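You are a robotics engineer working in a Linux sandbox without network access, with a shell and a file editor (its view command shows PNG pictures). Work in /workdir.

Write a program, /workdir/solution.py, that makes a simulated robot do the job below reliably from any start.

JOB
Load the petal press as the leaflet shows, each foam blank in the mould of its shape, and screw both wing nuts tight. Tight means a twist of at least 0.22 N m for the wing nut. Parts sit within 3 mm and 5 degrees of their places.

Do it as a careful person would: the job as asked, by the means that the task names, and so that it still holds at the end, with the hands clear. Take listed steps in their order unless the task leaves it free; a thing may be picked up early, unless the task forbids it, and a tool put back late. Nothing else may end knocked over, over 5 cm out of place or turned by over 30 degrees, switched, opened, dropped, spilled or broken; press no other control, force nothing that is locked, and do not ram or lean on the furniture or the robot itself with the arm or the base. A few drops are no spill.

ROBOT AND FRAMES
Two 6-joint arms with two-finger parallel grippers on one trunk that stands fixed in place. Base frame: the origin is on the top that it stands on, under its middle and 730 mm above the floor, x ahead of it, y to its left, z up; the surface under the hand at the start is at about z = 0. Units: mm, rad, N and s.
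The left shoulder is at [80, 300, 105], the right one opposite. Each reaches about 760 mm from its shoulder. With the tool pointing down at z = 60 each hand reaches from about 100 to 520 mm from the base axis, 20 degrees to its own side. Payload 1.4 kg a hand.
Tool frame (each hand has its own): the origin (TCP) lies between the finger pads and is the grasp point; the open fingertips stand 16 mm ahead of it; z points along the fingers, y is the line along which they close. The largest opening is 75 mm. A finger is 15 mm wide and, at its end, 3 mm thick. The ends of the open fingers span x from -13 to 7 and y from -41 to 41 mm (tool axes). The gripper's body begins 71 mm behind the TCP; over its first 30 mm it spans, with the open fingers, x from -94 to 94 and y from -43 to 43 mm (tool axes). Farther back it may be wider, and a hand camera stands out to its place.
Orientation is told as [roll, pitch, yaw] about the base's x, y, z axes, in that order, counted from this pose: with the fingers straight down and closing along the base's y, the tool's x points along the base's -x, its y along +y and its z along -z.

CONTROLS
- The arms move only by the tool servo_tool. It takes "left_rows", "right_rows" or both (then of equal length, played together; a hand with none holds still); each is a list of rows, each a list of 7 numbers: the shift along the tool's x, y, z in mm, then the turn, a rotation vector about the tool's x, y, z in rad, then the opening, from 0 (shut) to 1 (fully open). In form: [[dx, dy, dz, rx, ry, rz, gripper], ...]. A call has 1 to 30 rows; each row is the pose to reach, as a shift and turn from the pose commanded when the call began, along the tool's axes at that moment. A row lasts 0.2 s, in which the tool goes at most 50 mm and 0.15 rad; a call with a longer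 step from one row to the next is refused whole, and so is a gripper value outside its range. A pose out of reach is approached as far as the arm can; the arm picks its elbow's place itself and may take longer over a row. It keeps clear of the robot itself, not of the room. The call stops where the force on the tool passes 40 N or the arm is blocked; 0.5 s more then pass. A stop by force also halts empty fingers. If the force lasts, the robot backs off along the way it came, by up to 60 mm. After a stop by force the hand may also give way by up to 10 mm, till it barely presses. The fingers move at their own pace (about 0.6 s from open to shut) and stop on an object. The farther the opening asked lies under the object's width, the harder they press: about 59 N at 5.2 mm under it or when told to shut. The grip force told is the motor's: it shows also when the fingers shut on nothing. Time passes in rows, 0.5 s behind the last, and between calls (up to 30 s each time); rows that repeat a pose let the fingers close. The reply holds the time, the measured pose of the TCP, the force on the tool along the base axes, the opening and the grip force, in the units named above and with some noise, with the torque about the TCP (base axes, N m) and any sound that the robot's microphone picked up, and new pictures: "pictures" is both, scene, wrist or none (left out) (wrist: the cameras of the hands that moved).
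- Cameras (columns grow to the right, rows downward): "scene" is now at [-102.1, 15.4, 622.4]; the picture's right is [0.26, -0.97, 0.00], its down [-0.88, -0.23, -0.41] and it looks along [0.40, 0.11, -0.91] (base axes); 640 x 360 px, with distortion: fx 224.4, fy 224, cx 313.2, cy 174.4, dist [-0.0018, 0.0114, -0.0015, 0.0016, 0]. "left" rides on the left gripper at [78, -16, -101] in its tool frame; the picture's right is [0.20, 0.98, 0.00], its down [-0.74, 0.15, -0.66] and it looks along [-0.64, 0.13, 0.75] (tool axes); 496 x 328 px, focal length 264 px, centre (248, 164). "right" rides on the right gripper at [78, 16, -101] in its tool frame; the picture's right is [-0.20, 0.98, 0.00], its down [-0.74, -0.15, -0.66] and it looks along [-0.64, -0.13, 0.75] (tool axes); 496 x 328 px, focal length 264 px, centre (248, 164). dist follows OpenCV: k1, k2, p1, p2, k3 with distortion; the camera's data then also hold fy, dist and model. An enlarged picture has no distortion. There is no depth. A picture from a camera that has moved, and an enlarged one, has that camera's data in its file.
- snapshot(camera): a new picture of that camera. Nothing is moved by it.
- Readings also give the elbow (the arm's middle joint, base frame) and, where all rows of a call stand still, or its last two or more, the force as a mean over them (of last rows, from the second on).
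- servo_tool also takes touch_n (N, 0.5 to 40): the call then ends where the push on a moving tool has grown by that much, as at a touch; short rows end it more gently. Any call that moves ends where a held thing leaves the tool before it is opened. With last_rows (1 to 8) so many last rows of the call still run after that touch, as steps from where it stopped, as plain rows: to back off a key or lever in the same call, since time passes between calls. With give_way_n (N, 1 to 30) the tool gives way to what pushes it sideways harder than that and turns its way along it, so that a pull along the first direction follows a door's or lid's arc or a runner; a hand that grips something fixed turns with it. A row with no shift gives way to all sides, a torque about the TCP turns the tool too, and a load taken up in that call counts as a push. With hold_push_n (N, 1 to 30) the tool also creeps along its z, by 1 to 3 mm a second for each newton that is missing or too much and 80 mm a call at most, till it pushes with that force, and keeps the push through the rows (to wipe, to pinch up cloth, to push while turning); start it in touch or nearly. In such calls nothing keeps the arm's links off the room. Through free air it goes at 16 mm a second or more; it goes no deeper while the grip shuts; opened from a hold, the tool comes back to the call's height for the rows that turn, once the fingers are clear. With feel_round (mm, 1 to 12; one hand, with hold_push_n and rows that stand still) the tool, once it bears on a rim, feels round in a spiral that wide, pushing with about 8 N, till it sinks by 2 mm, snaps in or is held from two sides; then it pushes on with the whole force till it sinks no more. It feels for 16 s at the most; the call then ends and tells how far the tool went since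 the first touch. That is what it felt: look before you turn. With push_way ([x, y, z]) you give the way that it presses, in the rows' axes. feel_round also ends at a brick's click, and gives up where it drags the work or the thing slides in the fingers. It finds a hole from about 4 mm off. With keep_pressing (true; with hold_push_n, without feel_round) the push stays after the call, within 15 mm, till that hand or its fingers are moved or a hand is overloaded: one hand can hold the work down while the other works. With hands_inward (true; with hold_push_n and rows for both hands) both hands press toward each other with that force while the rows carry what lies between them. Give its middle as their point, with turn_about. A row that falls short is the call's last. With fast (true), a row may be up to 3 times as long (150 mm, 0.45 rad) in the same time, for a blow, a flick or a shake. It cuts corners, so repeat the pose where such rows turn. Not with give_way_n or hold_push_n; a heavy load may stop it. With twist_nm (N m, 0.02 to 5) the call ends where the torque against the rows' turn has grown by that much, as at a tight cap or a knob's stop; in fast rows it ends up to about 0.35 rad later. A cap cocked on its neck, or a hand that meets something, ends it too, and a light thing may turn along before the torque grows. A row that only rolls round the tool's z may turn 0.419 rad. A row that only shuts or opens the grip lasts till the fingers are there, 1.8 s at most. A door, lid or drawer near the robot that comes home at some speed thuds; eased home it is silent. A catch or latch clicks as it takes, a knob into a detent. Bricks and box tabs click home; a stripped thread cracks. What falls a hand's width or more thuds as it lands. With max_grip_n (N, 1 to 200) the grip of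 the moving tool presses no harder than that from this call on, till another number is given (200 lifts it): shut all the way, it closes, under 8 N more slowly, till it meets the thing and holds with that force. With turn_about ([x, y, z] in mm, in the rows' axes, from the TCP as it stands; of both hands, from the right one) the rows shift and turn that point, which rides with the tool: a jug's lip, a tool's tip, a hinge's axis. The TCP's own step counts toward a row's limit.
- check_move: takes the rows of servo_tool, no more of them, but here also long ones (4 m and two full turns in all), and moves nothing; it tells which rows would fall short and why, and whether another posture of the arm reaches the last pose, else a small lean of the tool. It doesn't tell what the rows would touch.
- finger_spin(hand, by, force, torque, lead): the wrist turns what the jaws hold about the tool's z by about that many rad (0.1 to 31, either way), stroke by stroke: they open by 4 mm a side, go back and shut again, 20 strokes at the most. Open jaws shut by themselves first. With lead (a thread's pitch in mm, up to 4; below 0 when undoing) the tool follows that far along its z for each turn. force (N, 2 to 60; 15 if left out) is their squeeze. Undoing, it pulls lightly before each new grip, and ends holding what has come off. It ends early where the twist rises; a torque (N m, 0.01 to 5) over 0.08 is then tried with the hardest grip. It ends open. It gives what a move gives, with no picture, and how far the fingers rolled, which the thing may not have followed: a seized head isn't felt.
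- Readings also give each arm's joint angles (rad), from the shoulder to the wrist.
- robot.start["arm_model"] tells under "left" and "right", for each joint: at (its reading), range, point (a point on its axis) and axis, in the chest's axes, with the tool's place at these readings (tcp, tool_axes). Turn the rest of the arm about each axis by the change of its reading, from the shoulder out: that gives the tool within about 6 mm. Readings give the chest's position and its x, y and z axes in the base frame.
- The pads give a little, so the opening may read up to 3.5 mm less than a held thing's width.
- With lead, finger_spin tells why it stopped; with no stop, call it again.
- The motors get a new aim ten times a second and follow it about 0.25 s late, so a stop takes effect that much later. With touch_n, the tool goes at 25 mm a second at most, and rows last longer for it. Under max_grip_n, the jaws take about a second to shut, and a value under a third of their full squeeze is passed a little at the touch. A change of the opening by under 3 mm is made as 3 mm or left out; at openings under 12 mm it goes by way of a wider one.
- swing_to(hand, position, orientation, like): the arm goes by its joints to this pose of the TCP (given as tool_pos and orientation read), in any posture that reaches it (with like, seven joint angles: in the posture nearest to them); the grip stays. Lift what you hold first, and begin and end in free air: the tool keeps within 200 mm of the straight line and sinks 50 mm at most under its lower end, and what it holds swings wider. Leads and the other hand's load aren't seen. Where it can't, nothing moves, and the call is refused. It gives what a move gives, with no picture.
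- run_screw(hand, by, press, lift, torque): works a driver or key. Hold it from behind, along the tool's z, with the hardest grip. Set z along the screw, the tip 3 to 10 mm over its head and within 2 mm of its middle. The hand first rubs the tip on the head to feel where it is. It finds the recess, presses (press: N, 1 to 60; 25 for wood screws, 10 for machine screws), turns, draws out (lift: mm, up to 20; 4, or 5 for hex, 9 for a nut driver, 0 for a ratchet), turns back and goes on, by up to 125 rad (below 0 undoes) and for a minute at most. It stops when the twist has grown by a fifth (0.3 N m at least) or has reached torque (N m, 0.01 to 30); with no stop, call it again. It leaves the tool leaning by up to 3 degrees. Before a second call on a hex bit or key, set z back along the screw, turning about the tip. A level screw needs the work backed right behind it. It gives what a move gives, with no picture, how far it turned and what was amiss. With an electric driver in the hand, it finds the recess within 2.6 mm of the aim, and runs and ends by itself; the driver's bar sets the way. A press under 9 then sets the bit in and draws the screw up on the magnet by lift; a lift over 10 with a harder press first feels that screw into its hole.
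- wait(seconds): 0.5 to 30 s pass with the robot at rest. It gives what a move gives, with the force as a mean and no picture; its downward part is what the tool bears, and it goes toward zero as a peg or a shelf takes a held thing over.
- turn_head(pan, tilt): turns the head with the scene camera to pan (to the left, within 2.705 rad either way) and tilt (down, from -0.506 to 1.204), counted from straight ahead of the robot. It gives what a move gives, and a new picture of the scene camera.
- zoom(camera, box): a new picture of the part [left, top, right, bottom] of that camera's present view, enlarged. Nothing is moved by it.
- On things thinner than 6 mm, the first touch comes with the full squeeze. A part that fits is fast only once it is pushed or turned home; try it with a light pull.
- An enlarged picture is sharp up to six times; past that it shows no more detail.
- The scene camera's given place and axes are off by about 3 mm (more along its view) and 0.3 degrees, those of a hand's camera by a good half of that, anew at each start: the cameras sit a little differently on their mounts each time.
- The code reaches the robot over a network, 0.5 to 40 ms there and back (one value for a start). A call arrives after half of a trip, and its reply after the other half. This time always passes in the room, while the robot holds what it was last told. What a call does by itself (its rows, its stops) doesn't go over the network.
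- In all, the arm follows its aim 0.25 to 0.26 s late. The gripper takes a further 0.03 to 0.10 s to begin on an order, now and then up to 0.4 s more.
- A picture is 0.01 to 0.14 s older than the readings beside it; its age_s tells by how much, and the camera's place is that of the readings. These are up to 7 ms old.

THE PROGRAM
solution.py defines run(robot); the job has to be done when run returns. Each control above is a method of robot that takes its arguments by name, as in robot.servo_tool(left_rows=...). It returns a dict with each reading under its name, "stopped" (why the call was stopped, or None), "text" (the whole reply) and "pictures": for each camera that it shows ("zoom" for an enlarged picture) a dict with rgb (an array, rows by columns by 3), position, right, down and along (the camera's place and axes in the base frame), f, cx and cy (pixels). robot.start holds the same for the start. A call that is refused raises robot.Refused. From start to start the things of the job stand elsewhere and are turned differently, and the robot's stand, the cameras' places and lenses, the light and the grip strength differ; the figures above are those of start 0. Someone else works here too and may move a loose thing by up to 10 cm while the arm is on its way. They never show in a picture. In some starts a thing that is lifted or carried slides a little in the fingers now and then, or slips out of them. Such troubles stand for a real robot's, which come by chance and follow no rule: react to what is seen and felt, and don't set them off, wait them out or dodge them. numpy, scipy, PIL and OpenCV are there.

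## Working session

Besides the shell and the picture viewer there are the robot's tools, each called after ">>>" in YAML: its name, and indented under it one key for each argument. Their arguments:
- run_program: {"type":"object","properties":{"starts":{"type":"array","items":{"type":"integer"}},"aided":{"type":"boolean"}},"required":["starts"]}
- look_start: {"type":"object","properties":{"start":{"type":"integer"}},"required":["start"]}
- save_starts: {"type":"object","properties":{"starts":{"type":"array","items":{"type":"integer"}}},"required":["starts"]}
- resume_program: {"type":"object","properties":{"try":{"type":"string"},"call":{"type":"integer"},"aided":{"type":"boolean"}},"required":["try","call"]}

Start 0 reads:
time_s: 0.0
left_tool_pos: [397.9, 294.7, 116.9]
left_orientation: [-0.009, 0.002, 0.004]
left_contact_force: [0.6, -0.6, -0.4]
left_wrist_torque: [0.0, 0.01, -0.02]
left_width: 75.2
left_gripper_force: 0.0
left_joint angles: [0.009, 0.431, 0.0, 1.33, 1.382, 1.562, 0.014]
left_elbow: [190.2, 298.9, 345.0]
right_tool_pos: [397.8, -293.7, 124.6]
right_orientation: [0.012, 0.012, -0.002]
right_contact_force: [-1.4, -0.7, 0.4]
right_wrist_torque: [-0.02, 0.03, 0.0]
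right_width: 75.2
right_gripper_force: 0.1
right_joint angles: [0.01, 0.443, 0.0, 1.286, 1.424, 1.559, 0.012]
right_elbow: [193.1, -298.9, 343.9]
chest position: [0.2, 0.0, 104.9]
chest axes: [[1.0, 0.0, 0.0], [0.0, 1.0, 0.0], [0.0, 0.0, 1.0]]
head pan, tilt: [0.26, 1.145]
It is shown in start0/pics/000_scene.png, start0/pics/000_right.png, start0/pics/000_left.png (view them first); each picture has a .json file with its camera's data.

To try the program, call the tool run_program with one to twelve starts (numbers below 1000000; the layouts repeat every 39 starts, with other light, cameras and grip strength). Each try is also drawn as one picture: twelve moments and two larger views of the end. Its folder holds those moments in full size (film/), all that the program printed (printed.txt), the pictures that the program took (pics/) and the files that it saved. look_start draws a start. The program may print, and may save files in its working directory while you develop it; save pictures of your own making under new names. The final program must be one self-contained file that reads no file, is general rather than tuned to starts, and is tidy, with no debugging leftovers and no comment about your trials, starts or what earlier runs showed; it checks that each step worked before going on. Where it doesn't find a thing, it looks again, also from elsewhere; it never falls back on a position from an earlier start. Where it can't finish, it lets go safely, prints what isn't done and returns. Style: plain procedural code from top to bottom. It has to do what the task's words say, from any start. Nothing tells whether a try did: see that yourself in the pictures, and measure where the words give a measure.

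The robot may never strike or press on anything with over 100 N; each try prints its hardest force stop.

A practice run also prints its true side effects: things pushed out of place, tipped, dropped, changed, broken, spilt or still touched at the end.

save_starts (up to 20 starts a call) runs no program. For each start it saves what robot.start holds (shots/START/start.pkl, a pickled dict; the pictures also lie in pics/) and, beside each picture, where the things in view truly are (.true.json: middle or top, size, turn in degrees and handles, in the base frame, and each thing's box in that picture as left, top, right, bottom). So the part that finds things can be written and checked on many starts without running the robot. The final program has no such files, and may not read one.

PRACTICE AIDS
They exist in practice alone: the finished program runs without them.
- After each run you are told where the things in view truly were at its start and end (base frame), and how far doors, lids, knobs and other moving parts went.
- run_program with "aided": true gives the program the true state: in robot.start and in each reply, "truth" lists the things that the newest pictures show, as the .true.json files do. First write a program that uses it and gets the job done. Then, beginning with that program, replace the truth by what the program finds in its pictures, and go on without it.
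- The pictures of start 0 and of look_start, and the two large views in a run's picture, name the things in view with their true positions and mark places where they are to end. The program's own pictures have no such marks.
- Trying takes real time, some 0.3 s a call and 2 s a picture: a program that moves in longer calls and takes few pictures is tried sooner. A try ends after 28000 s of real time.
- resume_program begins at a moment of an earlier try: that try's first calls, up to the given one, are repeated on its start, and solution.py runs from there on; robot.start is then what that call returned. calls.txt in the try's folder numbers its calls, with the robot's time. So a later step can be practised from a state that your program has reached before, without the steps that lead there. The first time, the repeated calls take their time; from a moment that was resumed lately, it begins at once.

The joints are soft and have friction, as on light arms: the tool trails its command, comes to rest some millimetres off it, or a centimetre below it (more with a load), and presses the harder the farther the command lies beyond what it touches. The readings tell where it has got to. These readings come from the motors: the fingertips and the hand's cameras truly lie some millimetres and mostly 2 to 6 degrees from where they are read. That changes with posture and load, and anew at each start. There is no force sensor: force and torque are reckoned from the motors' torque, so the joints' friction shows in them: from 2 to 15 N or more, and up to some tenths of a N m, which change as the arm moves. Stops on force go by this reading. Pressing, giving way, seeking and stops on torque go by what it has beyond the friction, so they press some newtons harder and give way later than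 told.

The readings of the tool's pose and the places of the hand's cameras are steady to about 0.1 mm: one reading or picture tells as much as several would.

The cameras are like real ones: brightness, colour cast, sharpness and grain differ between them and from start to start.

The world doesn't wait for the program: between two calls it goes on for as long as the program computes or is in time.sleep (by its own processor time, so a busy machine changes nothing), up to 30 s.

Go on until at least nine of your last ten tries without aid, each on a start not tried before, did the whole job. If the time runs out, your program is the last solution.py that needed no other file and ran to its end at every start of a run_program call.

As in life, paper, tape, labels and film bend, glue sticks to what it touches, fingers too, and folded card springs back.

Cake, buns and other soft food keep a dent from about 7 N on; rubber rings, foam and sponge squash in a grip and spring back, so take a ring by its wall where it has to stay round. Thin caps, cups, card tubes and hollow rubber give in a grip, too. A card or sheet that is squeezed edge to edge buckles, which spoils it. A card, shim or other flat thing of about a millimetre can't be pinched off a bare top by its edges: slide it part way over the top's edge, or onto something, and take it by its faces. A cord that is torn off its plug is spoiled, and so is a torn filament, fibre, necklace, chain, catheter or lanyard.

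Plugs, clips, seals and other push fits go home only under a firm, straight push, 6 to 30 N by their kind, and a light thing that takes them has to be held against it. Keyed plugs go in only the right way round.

```bash
cd /workdir; ls -laR . | head -50; cat start0/pics/*.json; nproc; python3 -c "import cv2, scipy, numpy; print(cv2.__version__, scipy.__version__, numpy.__version__)"
```

```text
.:
total 16
drwxr-xr-x  4 agent agent 4096 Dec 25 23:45 .
drwxr-xr-x 22 root  root  4096 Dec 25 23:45 ..
drwxr-xr-x  2 agent agent 4096 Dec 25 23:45 pics
drwxr-xr-x  3 agent agent 4096 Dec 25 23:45 start0

./pics:
total 8
drwxr-xr-x 2 agent agent 4096 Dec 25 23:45 .
drwxr-xr-x 4 agent agent 4096 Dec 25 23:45 ..

./start0:
total 12
drwxr-xr-x 3 agent agent 4096 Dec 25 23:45 .
drwxr-xr-x 4 agent agent 4096 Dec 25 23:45 ..
drwxr-xr-x 2 agent agent 4096 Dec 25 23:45 pics

./start0/pics:
total 816
drwxr-xr-x 2 agent agent   4096 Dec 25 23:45 .
drwxr-xr-x 3 agent agent   4096 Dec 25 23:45 ..
-rw-r--r-- 1 agent agent    195 Jan  1  1970 000_left.json
-rw-r--r-- 1 agent agent 232014 Jan  1  1970 000_left.png
-rw-r--r-- 1 agent agent    197 Jan  1  1970 000_right.json
-rw-r--r-- 1 agent agent 207071 Jan  1  1970 000_right.png
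-rw-r--r-- 1 agent agent    274 Jan  1  1970 000_scene.json
-rw-r--r-- 1 agent agent 369040 Jan  1  1970 000_scene.png
{"position": [320.5, 278.7, 218.8], "right": [-0.2074, 0.9782, -0.0076], "down": [0.7395, 0.1618, 0.6534], "along": [0.6404, 0.1298, -0.757], "f": 263.7, "cx": 248.0, "cy": 164.0, "age_s": 0.042}{"position": [321.4, -279.1, 226.5], "right": [0.2049, 0.9787, 0.0104], "down": [0.7463, -0.1631, 0.6455], "along": [0.6334, -0.1245, -0.7637], "f": 263.7, "cx": 248.0, "cy": 164.0, "age_s": 0.038}{"position": [-102.1, 15.4, 622.4], "right": [0.2566, -0.9665, 0.0], "down": [-0.8801, -0.2336, -0.4134], "along": [0.3996, 0.1061, -0.9105], "f": 224.4, "cx": 313.2, "cy": 174.4, "fy": 224.0, "dist": [-0.0018, 0.0114, -0.0015, 0.0016, 0], "model": "radial", "age_s": 0.042}2
4.12.0 1.16.1 2.3.5
```

View /workdir/start0/pics/000_scene.png

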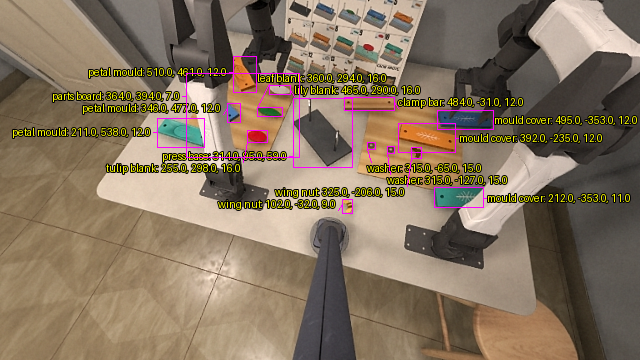

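View /workdir/start0/pics/000_right.png

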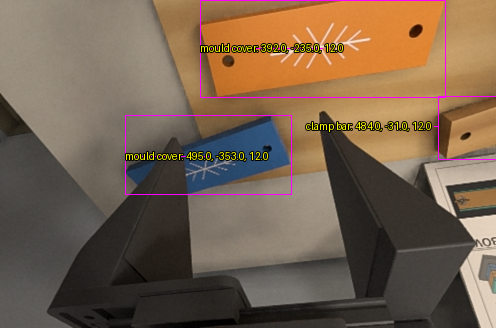

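View /workdir/start0/pics/000_left.png

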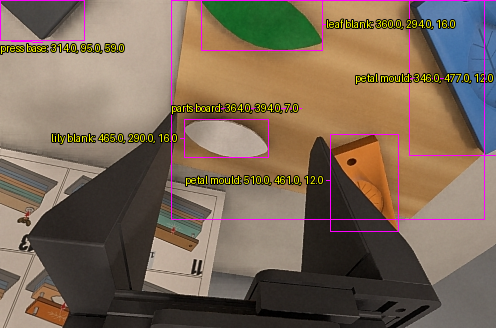

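>>> save_starts:
  starts: [0,1,2,3,4,5,6,7,8,9,10,11,12,13,14,15,16,17,18,19]

```text
shots/0: start.pkl, pics/000_scene.true.json, pics/000_right.true.json, pics/000_left.true.json
shots/1: start.pkl, pics/000_scene.true.json, pics/000_right.true.json, pics/000_left.true.json
shots/2: start.pkl, pics/000_scene.true.json, pics/000_right.true.json, pics/000_left.true.json
shots/3: start.pkl, pics/000_scene.true.json, pics/000_right.true.json, pics/000_left.true.json
shots/4: start.pkl, pics/000_scene.true.json, pics/000_right.true.json, pics/000_left.true.json
shots/5: start.pkl, pics/000_scene.true.json, pics/000_right.true.json, pics/000_left.true.json
shots/6: start.pkl, pics/000_scene.true.json, pics/000_right.true.json, pics/000_left.true.json
shots/7: start.pkl, pics/000_scene.true.json, pics/000_right.true.json, pics/000_left.true.json
shots/8: start.pkl, pics/000_scene.true.json, pics/000_right.true.json, pics/000_left.true.json
shots/9: start.pkl, pics/000_scene.true.json, pics/000_right.true.json, pics/000_left.true.json
shots/10: start.pkl, pics/000_scene.true.json, pics/000_right.true.json, pics/000_left.true.json
shots/11: start.pkl, pics/000_scene.true.json, pics/000_right.true.json, pics/000_left.true.json
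shots/12: start.pkl, pics/000_scene.true.json, pics/000_right.true.json, pics/000_left.true.json
shots/13: start.pkl, pics/000_scene.true.json, pics/000_right.true.json, pics/000_left.true.json
shots/14: start.pkl, pics/000_scene.true.json, pics/000_right.true.json, pics/000_left.true.json
shots/15: start.pkl, pics/000_scene.true.json, pics/000_right.true.json, pics/000_left.true.json
shots/16: start.pkl, pics/000_scene.true.json, pics/000_right.true.json, pics/000_left.true.json
shots/17: start.pkl, pics/000_scene.true.json, pics/000_right.true.json, pics/000_left.true.json
shots/18: start.pkl, pics/000_scene.true.json, pics/000_right.true.json, pics/000_left.true.json
shots/19: start.pkl, pics/000_scene.true.json, pics/000_right.true.json, pics/000_left.true.json
```

>>> look_start:
  start: 1

```text
time_s: 0.0
left_tool_pos: [397.6, 293.5, 122.5]
left_orientation: [-0.011, 0.004, 0.002]
left_contact_force: [-0.5, 0.3, 0.9]
left_wrist_torque: [0.03, -0.02, 0.0]
left_width: 75.0
left_gripper_force: 0.1
left_joint angles: [0.012, 0.435, 0.0, 1.306, 1.405, 1.56, 0.014]
left_elbow: [191.0, 297.8, 344.9]
right_tool_pos: [397.9, -294.6, 125.0]
right_orientation: [0.009, 0.009, -0.007]
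right_contact_force: [0.0, -0.1, -0.4]
right_wrist_torque: [0.0, -0.03, -0.01]
right_width: 75.0
right_gripper_force: 0.1
right_joint angles: [0.009, 0.442, 0.0, 1.285, 1.424, 1.562, 0.016]
right_elbow: [192.9, -299.0, 344.0]
chest position: [0.2, 0.1, 105.0]
chest axes: [[1.0, 0.0, 0.0], [0.0, 1.0, 0.0], [0.0, 0.0, 1.0]]
head pan, tilt: [-0.023, 1.089]
pictures: runs/002_start1/pics/000_scene.png, runs/002_start1/pics/000_right.png, runs/002_start1/pics/000_left.png
```

```bash
cd /workdir; ls shots/0 shots/0/pics; cat shots/0/pics/000_scene.true.json; echo; python3 -c "
import pickle
s=pickle.load(open('shots/0/start.pkl','rb'))
for k,v in s.items():
    if k=='pictures':
        for c,p in v.items(): print(c,{a:(b if a!='rgb' else b.shape) for a,b in p.items()})
    else: print(k,':',v)
"
```

```text
shots/0:
pics
start.pkl

shots/0/pics:
000_left.json
000_left.png
000_left.true.json
000_right.json
000_right.png
000_right.true.json
000_scene.json
000_scene.png
000_scene.true.json
{"time_s": 0.0, "things": [{"name": "press base", "centre": [314.0, 95.0, 59.0], "size": [200.0, 100.0, 118.0], "yaw": 49.0, "tilt": 0, "foot_top_z": [0.0, 118.0], "box": [293, 98, 352, 167]}, {"name": "petal mould", "centre": [346.0, 477.0, 12.0], "size": [170.0, 56.0, 12.0], "yaw": 58.0, "tilt": 0, "foot_top_z": [6.0, 18.0], "box": [227, 103, 240, 122]}, {"name": "leaf blank", "centre": [360.0, 294.0, 16.0], "size": [89.0, 34.0, 3.0], "yaw": -92.0, "tilt": 0, "foot_top_z": [14.0, 17.0], "box": [257, 107, 282, 116]}, {"name": "mould cover", "centre": [495.0, -353.0, 12.0], "size": [170.0, 56.0, 12.0], "yaw": -76.0, "tilt": 4, "foot_top_z": [0.0, 24.0], "box": [437, 110, 493, 129]}, {"name": "petal mould", "centre": [510.0, 461.0, 12.0], "size": [170.0, 56.0, 12.0], "yaw": -139.0, "tilt": 0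, "foot_top_z": [6.0, 18.0], "box": [233, 56, 256, 92]}, {"name": "lily blank", "centre": [465.0, 290.0, 16.0], "size": [81.0, 39.0, 3.0], "yaw": -92.0, "tilt": 0, "foot_top_z": [14.0, 17.0], "box": [269, 85, 290, 94]}, {"name": "mould cover", "centre": [392.0, -235.0, 12.0], "size": [170.0, 56.0, 12.0], "yaw": 88.0, "tilt": 0, "foot_top_z": [6.0, 18.0], "box": [398, 123, 455, 152]}, {"name": "petal mould", "centre": [211.0, 538.0, 12.0], "size": [170.0, 56.0, 12.0], "yaw": 86.0, "tilt": 0, "foot_top_z": [6.0, 18.0], "box": [157, 118, 204, 147]}, {"name": "tulip blank", "centre": [255.0, 298.0, 16.0], "size": [65.0, 42.0, 3.0], "yaw": -92.0, "tilt": 0, "foot_top_z": [14.0, 17.0], "box": [247, 130, 267, 142]}, {"name": "mould cover", "centre": [212.0, -353.0, 11.0], "size": [170.0, 56.0, 12.0], "yaw": 104.0, "tilt": 11, "foot_top_z": [0.0, 23.0], "box": [434, 187, 483, 207]}, {"name": "clamp bar", "centre": [484.0, -31.0, 12.0], "size": [170.0, 48.0, 14.0], "yaw": -79.0, "tilt": 4, "foot_top_z": [0.0, 25.0], "box": [344, 97, 394, 110]}, {"name": "washer", "centre": [315.0, -65.0, 15.0], "size": [24.0, 24.0, 2.0], "yaw": 90.0, "tilt": 0, "foot_top_z": [14.0, 16.0], "box": [367, 142, 375, 149]}, {"name": "washer", "centre": [315.0, -127.0, 15.0], "size": [24.0, 24.0, 2.0], "yaw": 90.0, "tilt": 0, "foot_top_z": [14.0, 16.0], "box": [387, 146, 394, 153]}, {"name": "wing nut", "centre": [102.0, -32.0, 9.0], "size": [40.0, 17.0, 22.0], "yaw": -149.0, "tilt": 90, "foot_top_z": [0.0, 17.0], "box": [342, 199, 352, 213]}, {"name": "wing nut", "centre": [325.0, -206.0, 15.0], "size": [40.0, 17.0, 22.0], "yaw": -149.0, "tilt": 90, "foot_top_z": [6.0, 23.0], "box": [411, 147, 421, 158]}, {"name": "parts board", "centre": [364.0, 394.0, 7.0], "size": [310.0, 320.0, 14.0], "yaw": -92.0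, "tilt": 0, "foot_top_z": [0.0, 14.0], "box": [186, 73, 299, 157]}]}
stopped : None
text : time_s: 0.0
left_tool_pos: [397.9, 294.7, 116.9]
left_orientation: [-0.009, 0.002, 0.004]
left_contact_force: [0.6, -0.6, -0.4]
left_wrist_torque: [0.0, 0.01, -0.02]
left_width: 75.2
left_gripper_force: 0.0
left_joint angles: [0.009, 0.431, 0.0, 1.33, 1.382, 1.562, 0.014]
left_elbow: [190.2, 298.9, 345.0]
right_tool_pos: [397.8, -293.7, 124.6]
right_orientation: [0.012, 0.012, -0.002]
right_contact_force: [-1.4, -0.7, 0.4]
right_wrist_torque: [-0.02, 0.03, 0.0]
right_width: 75.2
right_gripper_force: 0.1
right_joint angles: [0.01, 0.443, 0.0, 1.286, 1.424, 1.559, 0.012]
right_elbow: [193.1, -298.9, 343.9]
chest position: [0.2, 0.0, 104.9]
chest axes: [[1.0, 0.0, 0.0], [0.0, 1.0, 0.0], [0.0, 0.0, 1.0]]
head pan, tilt: [0.26, 1.145]
time_s : 0.0
left_tool_pos : [397.9, 294.7, 116.9]
left_orientation : [-0.009, 0.002, 0.004]
left_contact_force : [0.6, -0.6, -0.4]
left_wrist_torque : [0.0, 0.01, -0.02]
left_width : 75.2
left_gripper_force : 0.0
left_joint angles : [0.009, 0.431, 0.0, 1.33, 1.382, 1.562, 0.014]
left_elbow : [190.2, 298.9, 345.0]
right_tool_pos : [397.8, -293.7, 124.6]
right_orientation : [0.012, 0.012, -0.002]
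right_contact_force : [-1.4, -0.7, 0.4]
right_wrist_torque : [-0.02, 0.03, 0.0]
right_width : 75.2
right_gripper_force : 0.1
right_joint angles : [0.01, 0.443, 0.0, 1.286, 1.424, 1.559, 0.012]
right_elbow : [193.1, -298.9, 343.9]
chest position : [0.2, 0.0, 104.9]
chest axes : [[1.0, 0.0, 0.0], [0.0, 1.0, 0.0], [0.0, 0.0, 1.0]]
head pan, tilt : [0.26, 1.145]
scene {'position': array([-102.1,   15.4,  622.4]), 'right': array([ 0.2566, -0.9665,  0.    ]), 'down': array([-0.8801, -0.2336, -0.4134]), 'along': array([ 0.3996,  0.1061, -0.9105]), 'f': 224.4, 'cx': 313.2, 'cy': 174.4, 'fy': 224.0, 'dist': array([-0.0018,  0.0114, -0.0015,  0.0016,  0.    ]), 'model': 'radial', 'age_s': 0.042, 'rgb': (360, 640, 3)}
right {'position': array([ 321.4, -279.1,  226.5]), 'right': array([0.2049, 0.9787, 0.0104]), 'down': array([ 0.7463, -0.1631,  0.6455]), 'along': array([ 0.6334, -0.1245, -0.7637]), 'f': 263.7, 'cx': 248.0, 'cy': 164.0, 'age_s': 0.038, 'rgb': (328, 496, 3)}
left {'position': array([320.5, 278.7, 218.8]), 'right': array([-0.2074,  0.9782, -0.0076]), 'down': array([0.7395, 0.1618, 0.6534]), 'along': array([ 0.6404,  0.1298, -0.757 ]), 'f': 263.7, 'cx': 248.0, 'cy': 164.0, 'age_s': 0.042, 'rgb': (328, 496, 3)}
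arm_model : {'left': {'at': [0.00942, 0.43162, 0.0, 1.33029, 1.3816, 1.56172, 0.01361], 'range': [[-2.58309, 3.01942], [-1.53589, 2.05949], [0.0, 0.0], [0.03491, 3.05433], [-1.53589, 1.53589], [0.03491, 3.10669], [-2.05949, 2.05949]], 'point': [[60.0, 300.0, -40.9], [80.0, 299.8, 0.0], [80.0, 299.8, 0.0], [190.4, 298.7, 239.8], [442.4, 296.4, 252.2], [481.7, 296.0, 178.1], [442.1, 296.1, 142.9]], 'axis': [[0.0, 0.0, -1.0], [0.0095, 1.0, 0.0], [0.0, 0.0, 0.0], [0.0095, 1.0, 0.0], [0.0095, 1.0, 0.0], [1.0, -0.0095, -0.002], [0.0021, 0.0091, 1.0]], 'slides': [False, False, False, False, False, False, False], 'tcp': [397.9, 294.7, 12.0], 'tool_axes': [[-1.0, -0.0041, 0.0021], [-0.0041, 1.0, -0.0091], [-0.0021, -0.0091, -1.0]]}, 'right': {'at': [0.01012, 0.44262, 0.0, 1.28613, 1.42436, 1.55823, 0.01222], 'range': [[-2.58309, 3.01942], [-1.53589, 2.05949], [0.0, 0.0], [0.03491, 3.05433], [-1.53589, 1.53589], [0.03491, 3.10669], [-2.05949, 2.05949]], 'point': [[60.0, -300.0, -40.9], [80.0, -299.8, 0.0], [80.0, -299.8, 0.0], [193.1, -298.6, 238.6], [444.4, -296.1, 259.3], [483.1, -295.7, 184.9], [443.2, -295.7, 150.0]], 'axis': [[0.0, 0.0, 1.0], [-0.0102, 0.9999, 0.0], [0.0, 0.0, 0.0], [-0.0102, 0.9999, 0.0], [-0.0102, 0.9999, 0.0], [-0.9999, -0.0102, 0.0115], [-0.0116, 0.0125, -0.9999]], 'slides': [False, False, False, False, False, False, False], 'tcp': [397.7, -293.9, 19.5], 'tool_axes': [[-0.9999, 0.002, 0.0116], [0.0021, 0.9999, 0.0125], [-0.0116, 0.0125, -0.9999]]}}
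```

View /workdir/runs/002_start1/pics/000_scene.png

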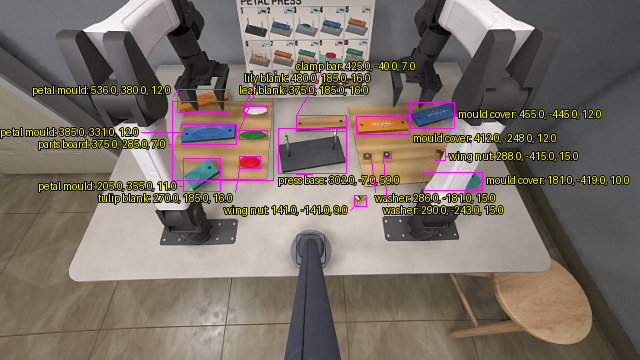

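```bash
cd /workdir; cat > solution.py <<'E'
import numpy as np, cv2
def sv(n,p): cv2.imwrite(n+'.png',cv2.cvtColor(p['rgb'],cv2.COLOR_RGB2BGR)); print(n,{k:(v if k!='rgb' else v.shape) for k,v in p.items()})
def run(robot):
    r=robot.turn_head(pan=0,tilt=0.8); sv('h',r['pictures']['scene']); print(r['text'])
    r=robot.zoom(camera='scene',box=[230,30,390,160]); sv('z0',r['pictures']['zoom'])
    r=robot.zoom(camera='scene',box=[230,40,330,100]); sv('z1',r['pictures']['zoom'])
    r=robot.zoom(camera='scene',box=[290,40,390,100]); sv('z2',r['pictures']['zoom'])
    r=robot.zoom(camera='scene',box=[230,90,330,150]); sv('z3',r['pictures']['zoom'])
    r=robot.zoom(camera='scene',box=[290,90,390,150]); sv('z4',r['pictures']['zoom'])
    r=robot.turn_head(pan=0,tilt=1.1); sv('h2',r['pictures']['scene']); print(r['text'])
    r=robot.zoom(camera='scene',box=[160,80,330,200]); sv('z5',r['pictures']['zoom'])
    r=robot.zoom(camera='scene',box=[330,80,500,210]); sv('z6',r['pictures']['zoom'])
    r=robot.zoom(camera='scene',box=[265,110,365,180]); sv('z7',r['pictures']['zoom'])
    r=robot.zoom(camera='scene',box=[345,185,375,210]); sv('z8',r['pictures']['zoom'])
    print(r['text'])
    print([a for a in dir(robot) if not a.startswith('_')])
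E
```

```text
(no output)
```

>>> run_program:
  starts: [1]
  aided: true

```text
start 1: the program ran to its end; ended at 3 s after 11 calls; force stops 0; side effects: none; picture: runs/003_start1/film.png
truly, at the start (base frame, mm): press base middle [302.0, -7.0, 59.0], turned -80.0 degrees; petal mould middle [385.0, 331.0, 12.0], turned 95.0 degrees; leaf blank middle [375.0, 185.0, 16.0], turned -90.0 degrees; mould cover middle [455.0, -445.0, 12.0], turned 108.0 degrees; petal mould middle [536.0, 380.0, 12.0], turned -69.0 degrees; lily blank middle [480.0, 185.0, 16.0], turned -90.0 degrees; mould cover middle [412.0, -248.0, 12.0], turned 93.0 degrees; petal mould middle [205.0, 355.0, 11.0], turned 130.0 degrees; tulip blank middle [270.0, 185.0, 16.0], turned -90.0 degrees; mould cover middle [181.0, -419.0, 10.0], turned -67.0 degrees; clamp bar middle [425.0, -40.0, 7.0], turned -87.0 degrees; washer middle [286.0, -181.0, 15.0], turned 94.0 degrees; washer middle [290.0, -243.0, 15.0], turned 94.0 degrees; wing nut middle [141.0, -141.0, 9.0], turned -57.0 degrees; wing nut middle [288.0, -415.0, 15.0], turned -166.0 degrees; parts board middle [375.0, 285.0, 7.0], turned -90.0 degrees
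truly, at the end (base frame, mm): press base middle [302.0, -7.0, 59.0], turned -80.0 degrees; petal mould middle [385.0, 331.0, 12.0], turned 95.0 degrees; leaf blank middle [375.0, 185.0, 16.0], turned -90.0 degrees; mould cover middle [455.0, -445.0, 12.0], turned 108.0 degrees; petal mould middle [536.0, 380.0, 12.0], turned -69.0 degrees; lily blank middle [480.0, 185.0, 16.0], turned -90.0 degrees; mould cover middle [412.0, -248.0, 12.0], turned 93.0 degrees; petal mould middle [205.0, 355.0, 11.0], turned 130.0 degrees; tulip blank middle [270.0, 185.0, 16.0], turned -90.0 degrees; mould cover middle [181.0, -419.0, 10.0], turned -67.0 degrees; clamp bar middle [425.0, -40.0, 7.0], turned -87.0 degrees; washer middle [286.0, -181.0, 15.0], turned 94.0 degrees; washer middle [290.0, -243.0, 15.0], turned 94.0 degrees; wing nut middle [141.0, -141.0, 9.0], turned -57.0 degrees; wing nut middle [288.0, -415.0, 15.0], turned -166.0 degrees; parts board middle [375.0, 285.0, 7.0], turned -90.0 degrees
'right': array([ 5.e-04, -1.e+00,  0.e+00]), 'down': array([-7.174e-01, -4.000e-04, -6.967e-01]), 'along': array([ 6.967e-01,  4.000e-04, -7.174e-01]), 'f': 1368.2, 'cx': 160.9, 'cy': 503.4, 'age_s': 0.043, 'rgb': (358, 640, 3)}
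h2 {'position': array([-96.9,  -0. , 625.1]), 'right': array([ 5.e-04, -1.e+00,  0.e+00]), 'down': array([-8.913e-01, -4.000e-04, -4.534e-01]), 'along': array([ 4.534e-01,  2.000e-04, -8.913e-01]), 'f': 229.5, 'cx': 313.2, 'cy': 174.4, 'fy': 229.0, 'dist': array([-0.0018,  0.0114, -0.0015,  0.0016,  0.    ]), 'model': 'radial', 'age_s': 0.021, 'rgb': (360, 640, 3)}
time_s: 2.7
left_tool_pos: [397.6, 293.2, 122.5]
left_orientation: [-0.011, 0.004, 0.002]
left_contact_force: [0.5, -0.2, -0.2]
left_wrist_torque: [-0.02, 0.01, -0.02]
left_width: 75.0
left_gripper_force: 0.0
left_joint angles: [0.012, 0.435, 0.0, 1.306, 1.405, 1.56, 0.014]
left_elbow: [191.0, 297.8, 344.9]
right_tool_pos: [397.9, -294.3, 125.0]
right_orientation: [0.009, 0.009, -0.007]
right_contact_force: [0.7, 0.1, -0.2]
right_wrist_torque: [0.01, 0.02, 0.0]
right_width: 75.0
right_gripper_force: 0.1
right_joint angles: [0.01, 0.442, 0.0, 1.285, 1.424, 1.56, 0.016]
right_elbow: [192.9, -299.0, 344.0]
chest position: [0.2, 0.1, 105.0]
chest axes: [[1.0, 0.0, 0.0], [0.0, 1.0, 0.0], [0.0, 0.0, 1.0]]
head pan, tilt: [0.0, 1.1]
z5 {'position': array([-96.9,  -0. , 625.1]), 'right': array([ 5.e-04, -1.e+00,  0.e+00]), 'down': array([-8.913e-01, -4.000e-04, -4.533e-01]), 'along': array([ 4.533e-01,  2.000e-04, -8.913e-01]), 'f': 683.6, 'cx': 523.6, 'cy': 281.3, 'age_s': 0.017, 'rgb': (358, 640, 3)}
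z6 {'position': array([-96.9,  -0. , 625.1]), 'right': array([ 5.e-04, -1.e+00,  0.e+00]), 'down': array([-8.914e-01, -4.000e-04, -4.533e-01]), 'along': array([ 4.533e-01,  2.000e-04, -8.914e-01]), 'f': 632.3, 'cx': 41.6, 'cy': 260.0, 'age_s': 0.024, 'rgb': (358, 640, 3)}
z7 {'position': array([-96.9,  -0. , 625.1]), 'right': array([ 5.e-04, -1.e+00,  0.e+00]), 'down': array([-8.914e-01, -4.000e-04, -4.533e-01]), 'along': array([ 4.533e-01,  2.000e-04, -8.914e-01]), 'f': 1173.0, 'cx': 310.9, 'cy': 329.3, 'age_s': 0.031, 'rgb': (358, 640, 3)}
z8 {'position': array([-96.9,  -0. , 625.1]), 'right': array([ 5.e-04, -1.e+00,  0.e+00]), 'down': array([-8.914e-01, -4.000e-04, -4.533e-01]), 'along': array([ 4.533e-01,  2.000e-04, -8.914e-01]), 'f': 3277.3, 'cx': -347.5, 'cy': -151.3, 'age_s': 0.015, 'rgb': (358, 640, 3)}
14.28 times; it has an f, cx and cy of its own
['Refused', 'start']
```

```bash
cd /workdir; ls -R runs/003_start1; cat runs/003_start1/calls.txt
```

```text
runs/003_start1:
calls.txt
film
film.png
h.png
h2.png
pics
printed.txt
solution.py
z0.png
z1.png
z2.png
z3.png
z4.png
z5.png
z6.png
z7.png
z8.png

runs/003_start1/film:
00_0s.png
01_0s.png
02_1s.png
03_1s.png
04_1s.png
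05_1s.png
06_3s.png
07_3s.png
08_3s.png
09_3s.png
10_3s.png
11_3s.png

runs/003_start1/pics:
000_left.json
000_left.png
000_right.json
000_right.png
000_scene.json
000_scene.png
001_scene.json
001_scene.png
002_zoom.json
002_zoom.png
003_zoom.json
003_zoom.png
004_zoom.json
004_zoom.png
005_zoom.json
005_zoom.png
006_zoom.json
006_zoom.png
007_scene.json
007_scene.png
008_zoom.json
008_zoom.png
009_zoom.json
009_zoom.png
010_zoom.json
010_zoom.png
011_zoom.json
011_zoom.png
1 1.2 s turn_head
2 1.3 s zoom
3 1.3 s zoom
4 1.3 s zoom
5 1.4 s zoom
6 1.4 s zoom
7 2.7 s turn_head
8 2.7 s zoom
9 2.7 s zoom
10 2.8 s zoom
11 2.8 s zoom
```

View /workdir/runs/003_start1/film.png

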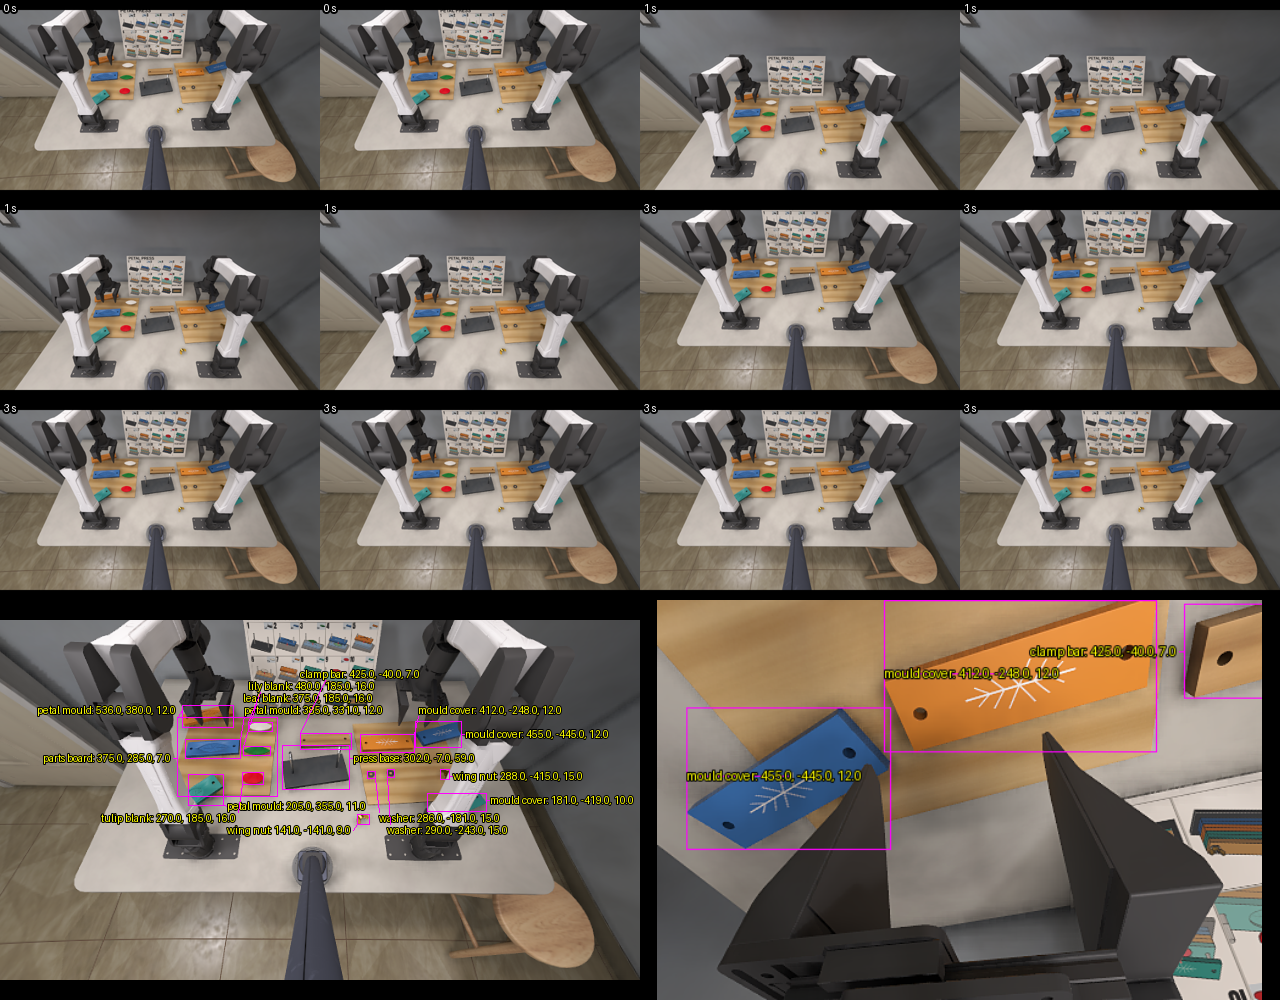

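View /workdir/runs/003_start1/z0.png

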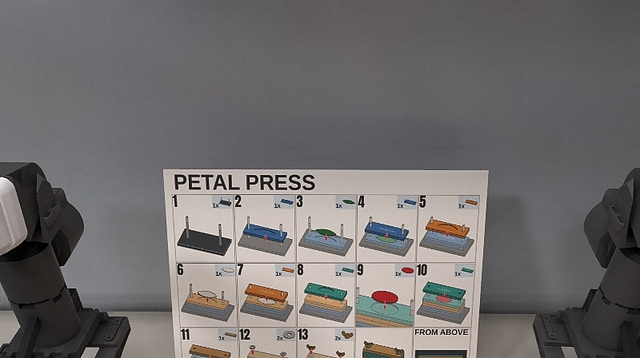

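View /workdir/runs/003_start1/z3.png

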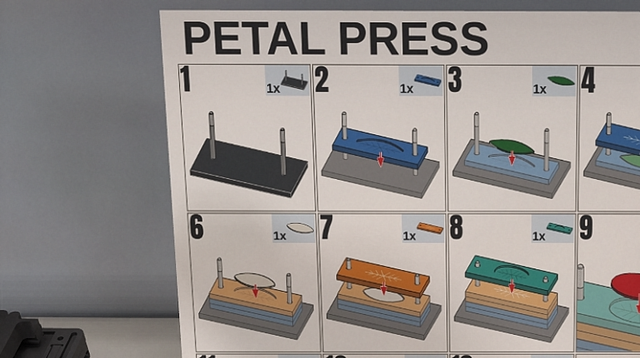

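View /workdir/runs/003_start1/z5.png

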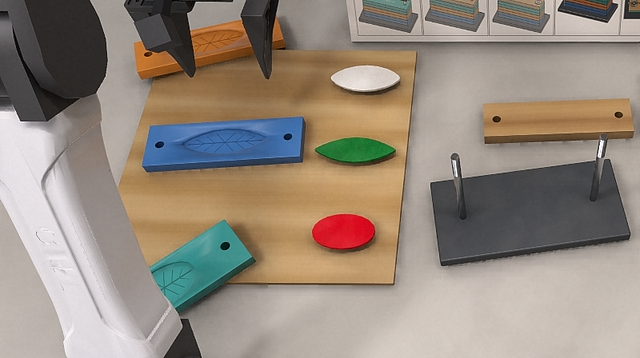

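View /workdir/runs/003_start1/z6.png

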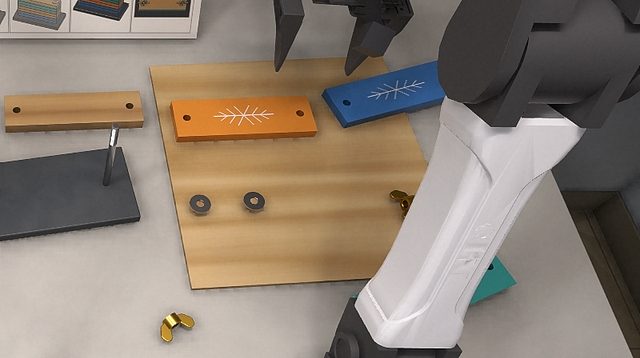

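View /workdir/runs/003_start1/z7.png

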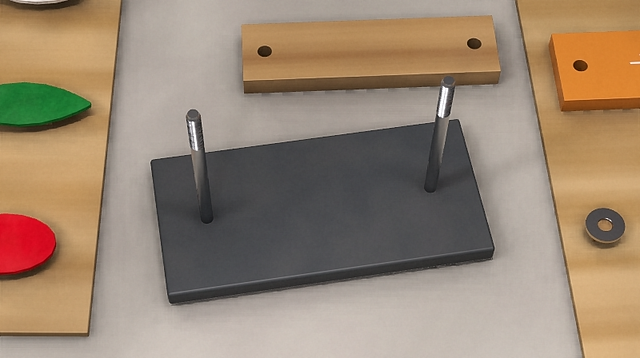

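View /workdir/runs/003_start1/z8.png

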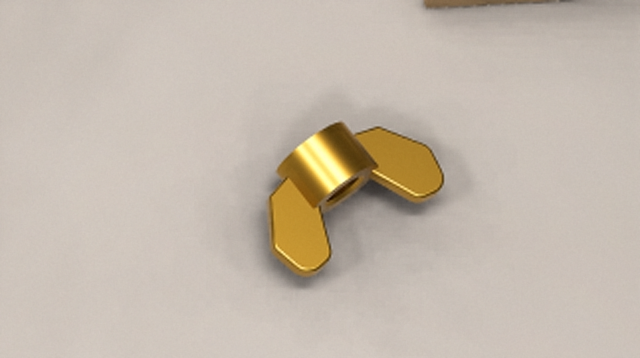

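```bash
cd /workdir; python3 - <<'E'
import json,glob
for s in range(20):
    seen={}
    for c in ['scene','left','right']:
        t=json.load(open(f'shots/{s}/pics/000_{c}.true.json'))
        for th in t['things']:
            seen[(th['name'],tuple(th['centre']))]=th
    print('---',s, len(seen))
    print('; '.join(f"{th['name'].split()[0][:5]}{'' if 'mould' not in th['name'] else th['name'].split()[1][:1]} {[int(v) for v in th['centre']]} y{th['yaw']:.0f}"+(f" t{th['tilt']}" if th['tilt'] else '') for th in seen.values()))
E
```

```text
--- 0 16
press [314, 95, 59] y49; petalm [346, 477, 12] y58; leaf [360, 294, 16] y-92; mouldc [495, -353, 12] y-76 t4; petalm [510, 461, 12] y-139; lily [465, 290, 16] y-92; mouldc [392, -235, 12] y88; petalm [211, 538, 12] y86; tulip [255, 298, 16] y-92; mouldc [212, -353, 11] y104 t11; clamp [484, -31, 12] y-79 t4; washe [315, -65, 15] y90; washe [315, -127, 15] y90; wing [102, -32, 9] y-149 t90; wing [325, -206, 15] y-149 t90; parts [364, 394, 7] y-92
--- 1 16
press [302, -7, 59] y-80; petalm [385, 331, 12] y95; leaf [375, 185, 16] y-90; mouldc [455, -445, 12] y108; petalm [536, 380, 12] y-69 t6; lily [480, 185, 16] y-90; mouldc [412, -248, 12] y93; petalm [205, 355, 11] y130 t4; tulip [270, 185, 16] y-90; mouldc [181, -419, 10] y-67 t5; clamp [425, -40, 7] y-87; washe [286, -181, 15] y94; washe [290, -243, 15] y94; wing [141, -141, 9] y-57 t90; wing [288, -415, 15] y-166 t90; parts [375, 285, 7] y-90
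--- 2 16
press [385, 252, 59] y-48; petalm [354, 649, 12] y-55; leaf [351, 458, 16] y-89; mouldc [506, -91, 12] y158; petalm [502, 634, 12] y-60; lily [456, 460, 16] y-89; mouldc [375, -107, 12] y-90; petalm [149, 598, 10] y67 t3; mouldc [270, -107, 12] y-90; clamp [440, 67, 13] y16; washe [315, 85, 15] y90; washe [315, 23, 15] y90; wing [118, 12, 9] y3 t90; wing [242, 94, 15] y-13 t90; leafl [643, 245, 133] y-90; parts [375, -45, 7] y-90
--- 3 16
press [299, 285, 59] y10; petalm [359, 590, 12] y-91; leaf [356, 428, 16] y-91; mouldc [541, -157, 11] y107 t6; petalm [484, 668, 12] y137; lily [461, 426, 16] y-91; mouldc [362, -141, 12] y-105; petalm [221, 621, 12] y122; mouldc [270, -107, 12] y-90; clamp [408, 73, 13] y58; washe [315, 85, 15] y90; washe [315, 23, 15] y90; wing [117, 52, 9] y34 t90; wing [251, 63, 15] y-6 t90; leafl [644, 266, 133] y-90; parts [358, 528, 7] y-91
--- 4 16
press [274, 211, 59] y147; petalm [356, 566, 12] y-92; leaf [351, 404, 16] y-92; mouldc [535, -169, 12] y-133 t4; petalm [492, 570, 12] y36; lily [456, 401, 16] y-92; mouldc [368, -144, 12] y-88; petalm [164, 605, 10] y-155 t3; mouldc [208, -162, 12] y161 t4; clamp [471, 80, 13] y77 t4; washe [302, 47, 15] y92; washe [304, -15, 15] y92; wing [211, 17, 14] y87 t90; wing [264, -53, 14] y121 t90; parts [354, 504, 7] y-92; parts [366, -82, 7] y-88
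--- 5 16
press [402, 188, 59] y120; petalm [364, 551, 12] y-93; leaf [354, 389, 16] y-93; mouldc [526, -174, 12] y-169; petalm [508, 588, 12] y-68; lily [459, 383, 16] y-93; mouldc [353, -195, 12] y57; petalm [208, 572, 12] y-93; tulip [250, 395, 16] y-93; mouldc [202, -201, 11] y-101 t6; clamp [440, 5, 13] y0; washe [315, 35, 15] y90; washe [315, -27, 15] y90; wing [142, 45, 9] y57 t90; wing [91, -64, 9] y168 t90; parts [360, 489, 7] y-93
--- 6 16
press [317, 214, 59] y173; petalm [359, 550, 12] y-99; leaf [375, 385, 16] y-90; mouldc [506, -212, 12] y-96; petalm [544, 520, 11] y-3 t4; lily [480, 385, 16] y-90; mouldc [364, -141, 12] y105; petalm [205, 590, 11] y-146 t4; tulip [270, 385, 16] y-90; mouldc [198, -51, 11] y-159 t3; clamp [437, 99, 7] y-1; washe [315, 35, 15] y90; washe [315, -27, 15] y90; wing [59, -96, 9] y-56 t90; wing [240, 72, 8] y111 t90; parts [375, 485, 7] y-90
--- 7 16
press [400, 187, 59] y106; petalm [362, 647, 12] y-120 t4; leaf [375, 385, 16] y-90; mouldc [491, -184, 12] y-79; petalm [539, 504, 12] y-178 t4; lily [480, 385, 16] y-90; mouldc [370, -142, 12] y83; petalm [208, 518, 12] y59 t5; tulip [270, 385, 16] y-90; mouldc [232, -146, 12] y33; clamp [440, 5, 13] y0; washe [315, 35, 15] y90; washe [315, -27, 15] y90; wing [160, 34, 9] y-135 t90; wing [232, -44, 15] y-36 t90; parts [375, 485, 7] y-90
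--- 8 16
press [259, 135, 59] y-83; petalm [302, 509, 12] y-93; leaf [295, 347, 16] y-93; mouldc [487, -219, 12] y169 t4; petalm [410, 573, 12] y-79; lily [400, 343, 16] y-93; mouldc [325, -207, 12] y-90; petalm [116, 538, 10] y45 t3; tulip [190, 352, 16] y-93; mouldc [154, -242, 10] y92 t9; clamp [410, 58, 11] y95 t3; washe [265, -15, 15] y90; washe [265, -77, 15] y90; wing [210, -100, 15] y73 t90; wing [91, -12, 9] y-157 t90; parts [325, -145, 7] y-90
--- 9 16
press [287, 242, 59] y166; petalm [341, 639, 12] y87; leaf [294, 427, 16] y-96; mouldc [435, -72, 12] y82; petalm [415, 578, 12] y-96; lily [399, 417, 16] y-96; mouldc [325, -107, 12] y-90; petalm [19, 483, 6] y-108; tulip [190, 437, 16] y-96; mouldc [188, -178, 12] y88; clamp [385, 99, 13] y3; washe [265, 85, 15] y90; washe [265, 23, 15] y90; wing [255, -63, 15] y-134 t90; wing [137, 59, 9] y9 t90; leafl [593, 245, 133] y-90
--- 10 16
press [273, 203, 59] y25; petalm [356, 540, 12] y-93; leaf [349, 378, 16] y-93; mouldc [544, -172, 11] y-116 t5; petalm [508, 554, 12] y-87; lily [454, 373, 16] y-93; mouldc [361, -252, 12] y102 t4; petalm [243, 621, 12] y-63; tulip [244, 383, 16] y-93; mouldc [201, -192, 11] y-149 t3; clamp [467, 62, 13] y87 t4; washe [315, 35, 15] y90; washe [315, -27, 15] y90; wing [125, 67, 9] y-93 t90; wing [261, -55, 15] y-14 t90; parts [353, 478, 7] y-93
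--- 11 16
press [386, 194, 59] y-145; petalm [381, 521, 12] y89; leaf [372, 367, 16] y-89; mouldc [486, -252, 12] y-157; petalm [474, 570, 12] y106; lily [477, 368, 16] y-89; mouldc [347, -264, 12] y89; petalm [269, 571, 12] y72; tulip [267, 366, 16] y-89; mouldc [173, -175, 11] y-31 t3; clamp [428, -19, 13] y-2; washe [304, 15, 15] y88; washe [302, -47, 15] y88; wing [299, -107, 15] y-121 t90; wing [114, 42, 9] y108 t90; parts [371, 467, 7] y-89
--- 12 16
press [394, 256, 59] y163; petalm [373, 596, 12] y-90; leaf [374, 434, 16] y-90; mouldc [456, -116, 12] y85; petalm [532, 566, 12] y-42; lily [479, 435, 16] y-90; mouldc [375, -107, 12] y-90; petalm [201, 619, 11] y-31 t3; tulip [269, 434, 16] y-90; mouldc [237, -134, 12] y-62; clamp [440, 55, 13] y0; washe [315, 85, 15] y90; washe [315, 23, 15] y90; wing [226, -3, 15] y-127 t90; wing [149, 76, 9] y-180 t90; parts [373, 534, 7] y-90
--- 13 16
press [272, 242, 59] y-39; petalm [317, 617, 12] y-88; leaf [323, 455, 16] y-88; mouldc [489, -194, 11] y76 t6; petalm [436, 678, 12] y55; lily [428, 459, 16] y-88; mouldc [305, -141, 12] y-105; petalm [201, 684, 12] y91; mouldc [152, -155, 11] y-97 t8; clamp [387, 40, 13] y-1; washe [262, 71, 15] y89; washe [261, 9, 15] y89; wing [163, 82, 15] y-68 t90; wing [19, 114, 9] y-89 t90; leafl [596, 256, 133] y-90; parts [320, -59, 7] y-91
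--- 14 16
press [305, 204, 59] y-18; petalm [353, 590, 12] y120; leaf [339, 400, 16] y-94; mouldc [475, -186, 12] y-145; petalm [504, 548, 12] y74; lily [444, 393, 16] y-94; mouldc [340, -170, 12] y-89; petalm [121, 474, 9] y118 t3; mouldc [229, -244, 12] y-112; clamp [419, 14, 13] y-121; washe [276, 21, 15] y91; washe [277, -41, 15] y91; wing [237, 43, 15] y99 t90; wing [263, -108, 15] y-18 t90; parts [339, -108, 7] y-89; parts [346, 500, 7] y-94
--- 15 16
press [315, 201, 59] y40; petalm [352, 637, 12] y172; leaf [375, 385, 16] y-90; mouldc [489, -217, 12] y-119; petalm [541, 528, 12] y178 t4; lily [480, 385, 16] y-90; mouldc [375, -157, 12] y-90; petalm [109, 491, 6] y116; tulip [270, 385, 16] y-90; mouldc [199, -197, 11] y170 t3; clamp [492, -24, 13] y84; washe [315, 35, 15] y90; washe [315, -27, 15] y90; wing [171, 35, 9] y53 t90; wing [253, -81, 15] y172 t90; parts [375, 485, 7] y-90
--- 16 16
press [309, 229, 59] y-10; petalm [354, 636, 12] y78; leaf [363, 404, 16] y-92; mouldc [492, -132, 12] y93; petalm [539, 573, 11] y63 t5; lily [468, 400, 16] y-92; mouldc [375, -157, 12] y-90; petalm [203, 522, 12] y17 t4; tulip [258, 408, 16] y-92; mouldc [226, -164, 12] y10; clamp [440, 5, 13] y0; washe [315, 35, 15] y90; washe [315, -27, 15] y90; wing [116, -45, 9] y104 t90; wing [161, 14, 9] y143 t90; parts [375, -95, 7] y-90
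--- 17 16
press [404, 150, 59] y139; petalm [367, 551, 12] y102; leaf [345, 341, 16] y-96; mouldc [505, -279, 12] y-104; petalm [481, 571, 12] y-89; lily [449, 330, 16] y-96; mouldc [375, -207, 12] y-90; petalm [180, 495, 11] y168 t3; tulip [241, 352, 16] y-96; mouldc [240, -210, 12] y24; clamp [440, -45, 13] y0; washe [315, -15, 15] y90; washe [315, -77, 15] y90; wing [219, 29, 9] y91 t90; wing [170, -82, 9] y-138 t90; parts [356, 440, 7] y-96
--- 18 16
press [305, 205, 59] y73; petalm [360, 580, 12] y-92; leaf [355, 418, 16] y-92; mouldc [527, -151, 12] y-29; petalm [532, 623, 11] y-106 t6; lily [460, 414, 16] y-92; mouldc [375, -157, 12] y-90; petalm [62, 510, 6] y-120; tulip [250, 422, 16] y-92; mouldc [195, -104, 11] y-177 t3; clamp [456, 96, 11] y-67 t3; washe [315, 35, 15] y90; washe [315, -27, 15] y90; wing [258, -224, 15] y-168 t90; wing [307, -167, 15] y170 t90; parts [358, 518, 7] y-92
--- 19 16
press [315, 206, 59] y5; petalm [364, 554, 12] y-97; leaf [345, 393, 16] y-97; mouldc [510, -133, 12] y65; petalm [469, 621, 12] y-88; lily [450, 381, 16] y-97; mouldc [392, -154, 12] y83; petalm [229, 528, 12] y156; mouldc [234, -222, 12] y57; clamp [477, 76, 12] y92 t3; washe [315, 35, 15] y90; washe [315, -27, 15] y90; wing [161, -5, 9] y-144 t90; wing [254, 57, 15] y-46 t90; parts [357, 492, 7] y-97; parts [375, -95, 7] y-90
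```

```bash
cd /workdir; python3 - <<'E'
import pickle,cv2,numpy as np
ims=[]
for s in range(20):
    st=pickle.load(open(f'shots/{s}/start.pkl','rb'))
    ims.append(cv2.cvtColor(st['pictures']['scene']['rgb'],cv2.COLOR_RGB2BGR)[:280,80:560])
rows=[np.hstack(ims[i*4:i*4+4]) for i in range(5)]
cv2.imwrite('pics/all20.png',np.vstack(rows))
E
```

```text
(no output)
```

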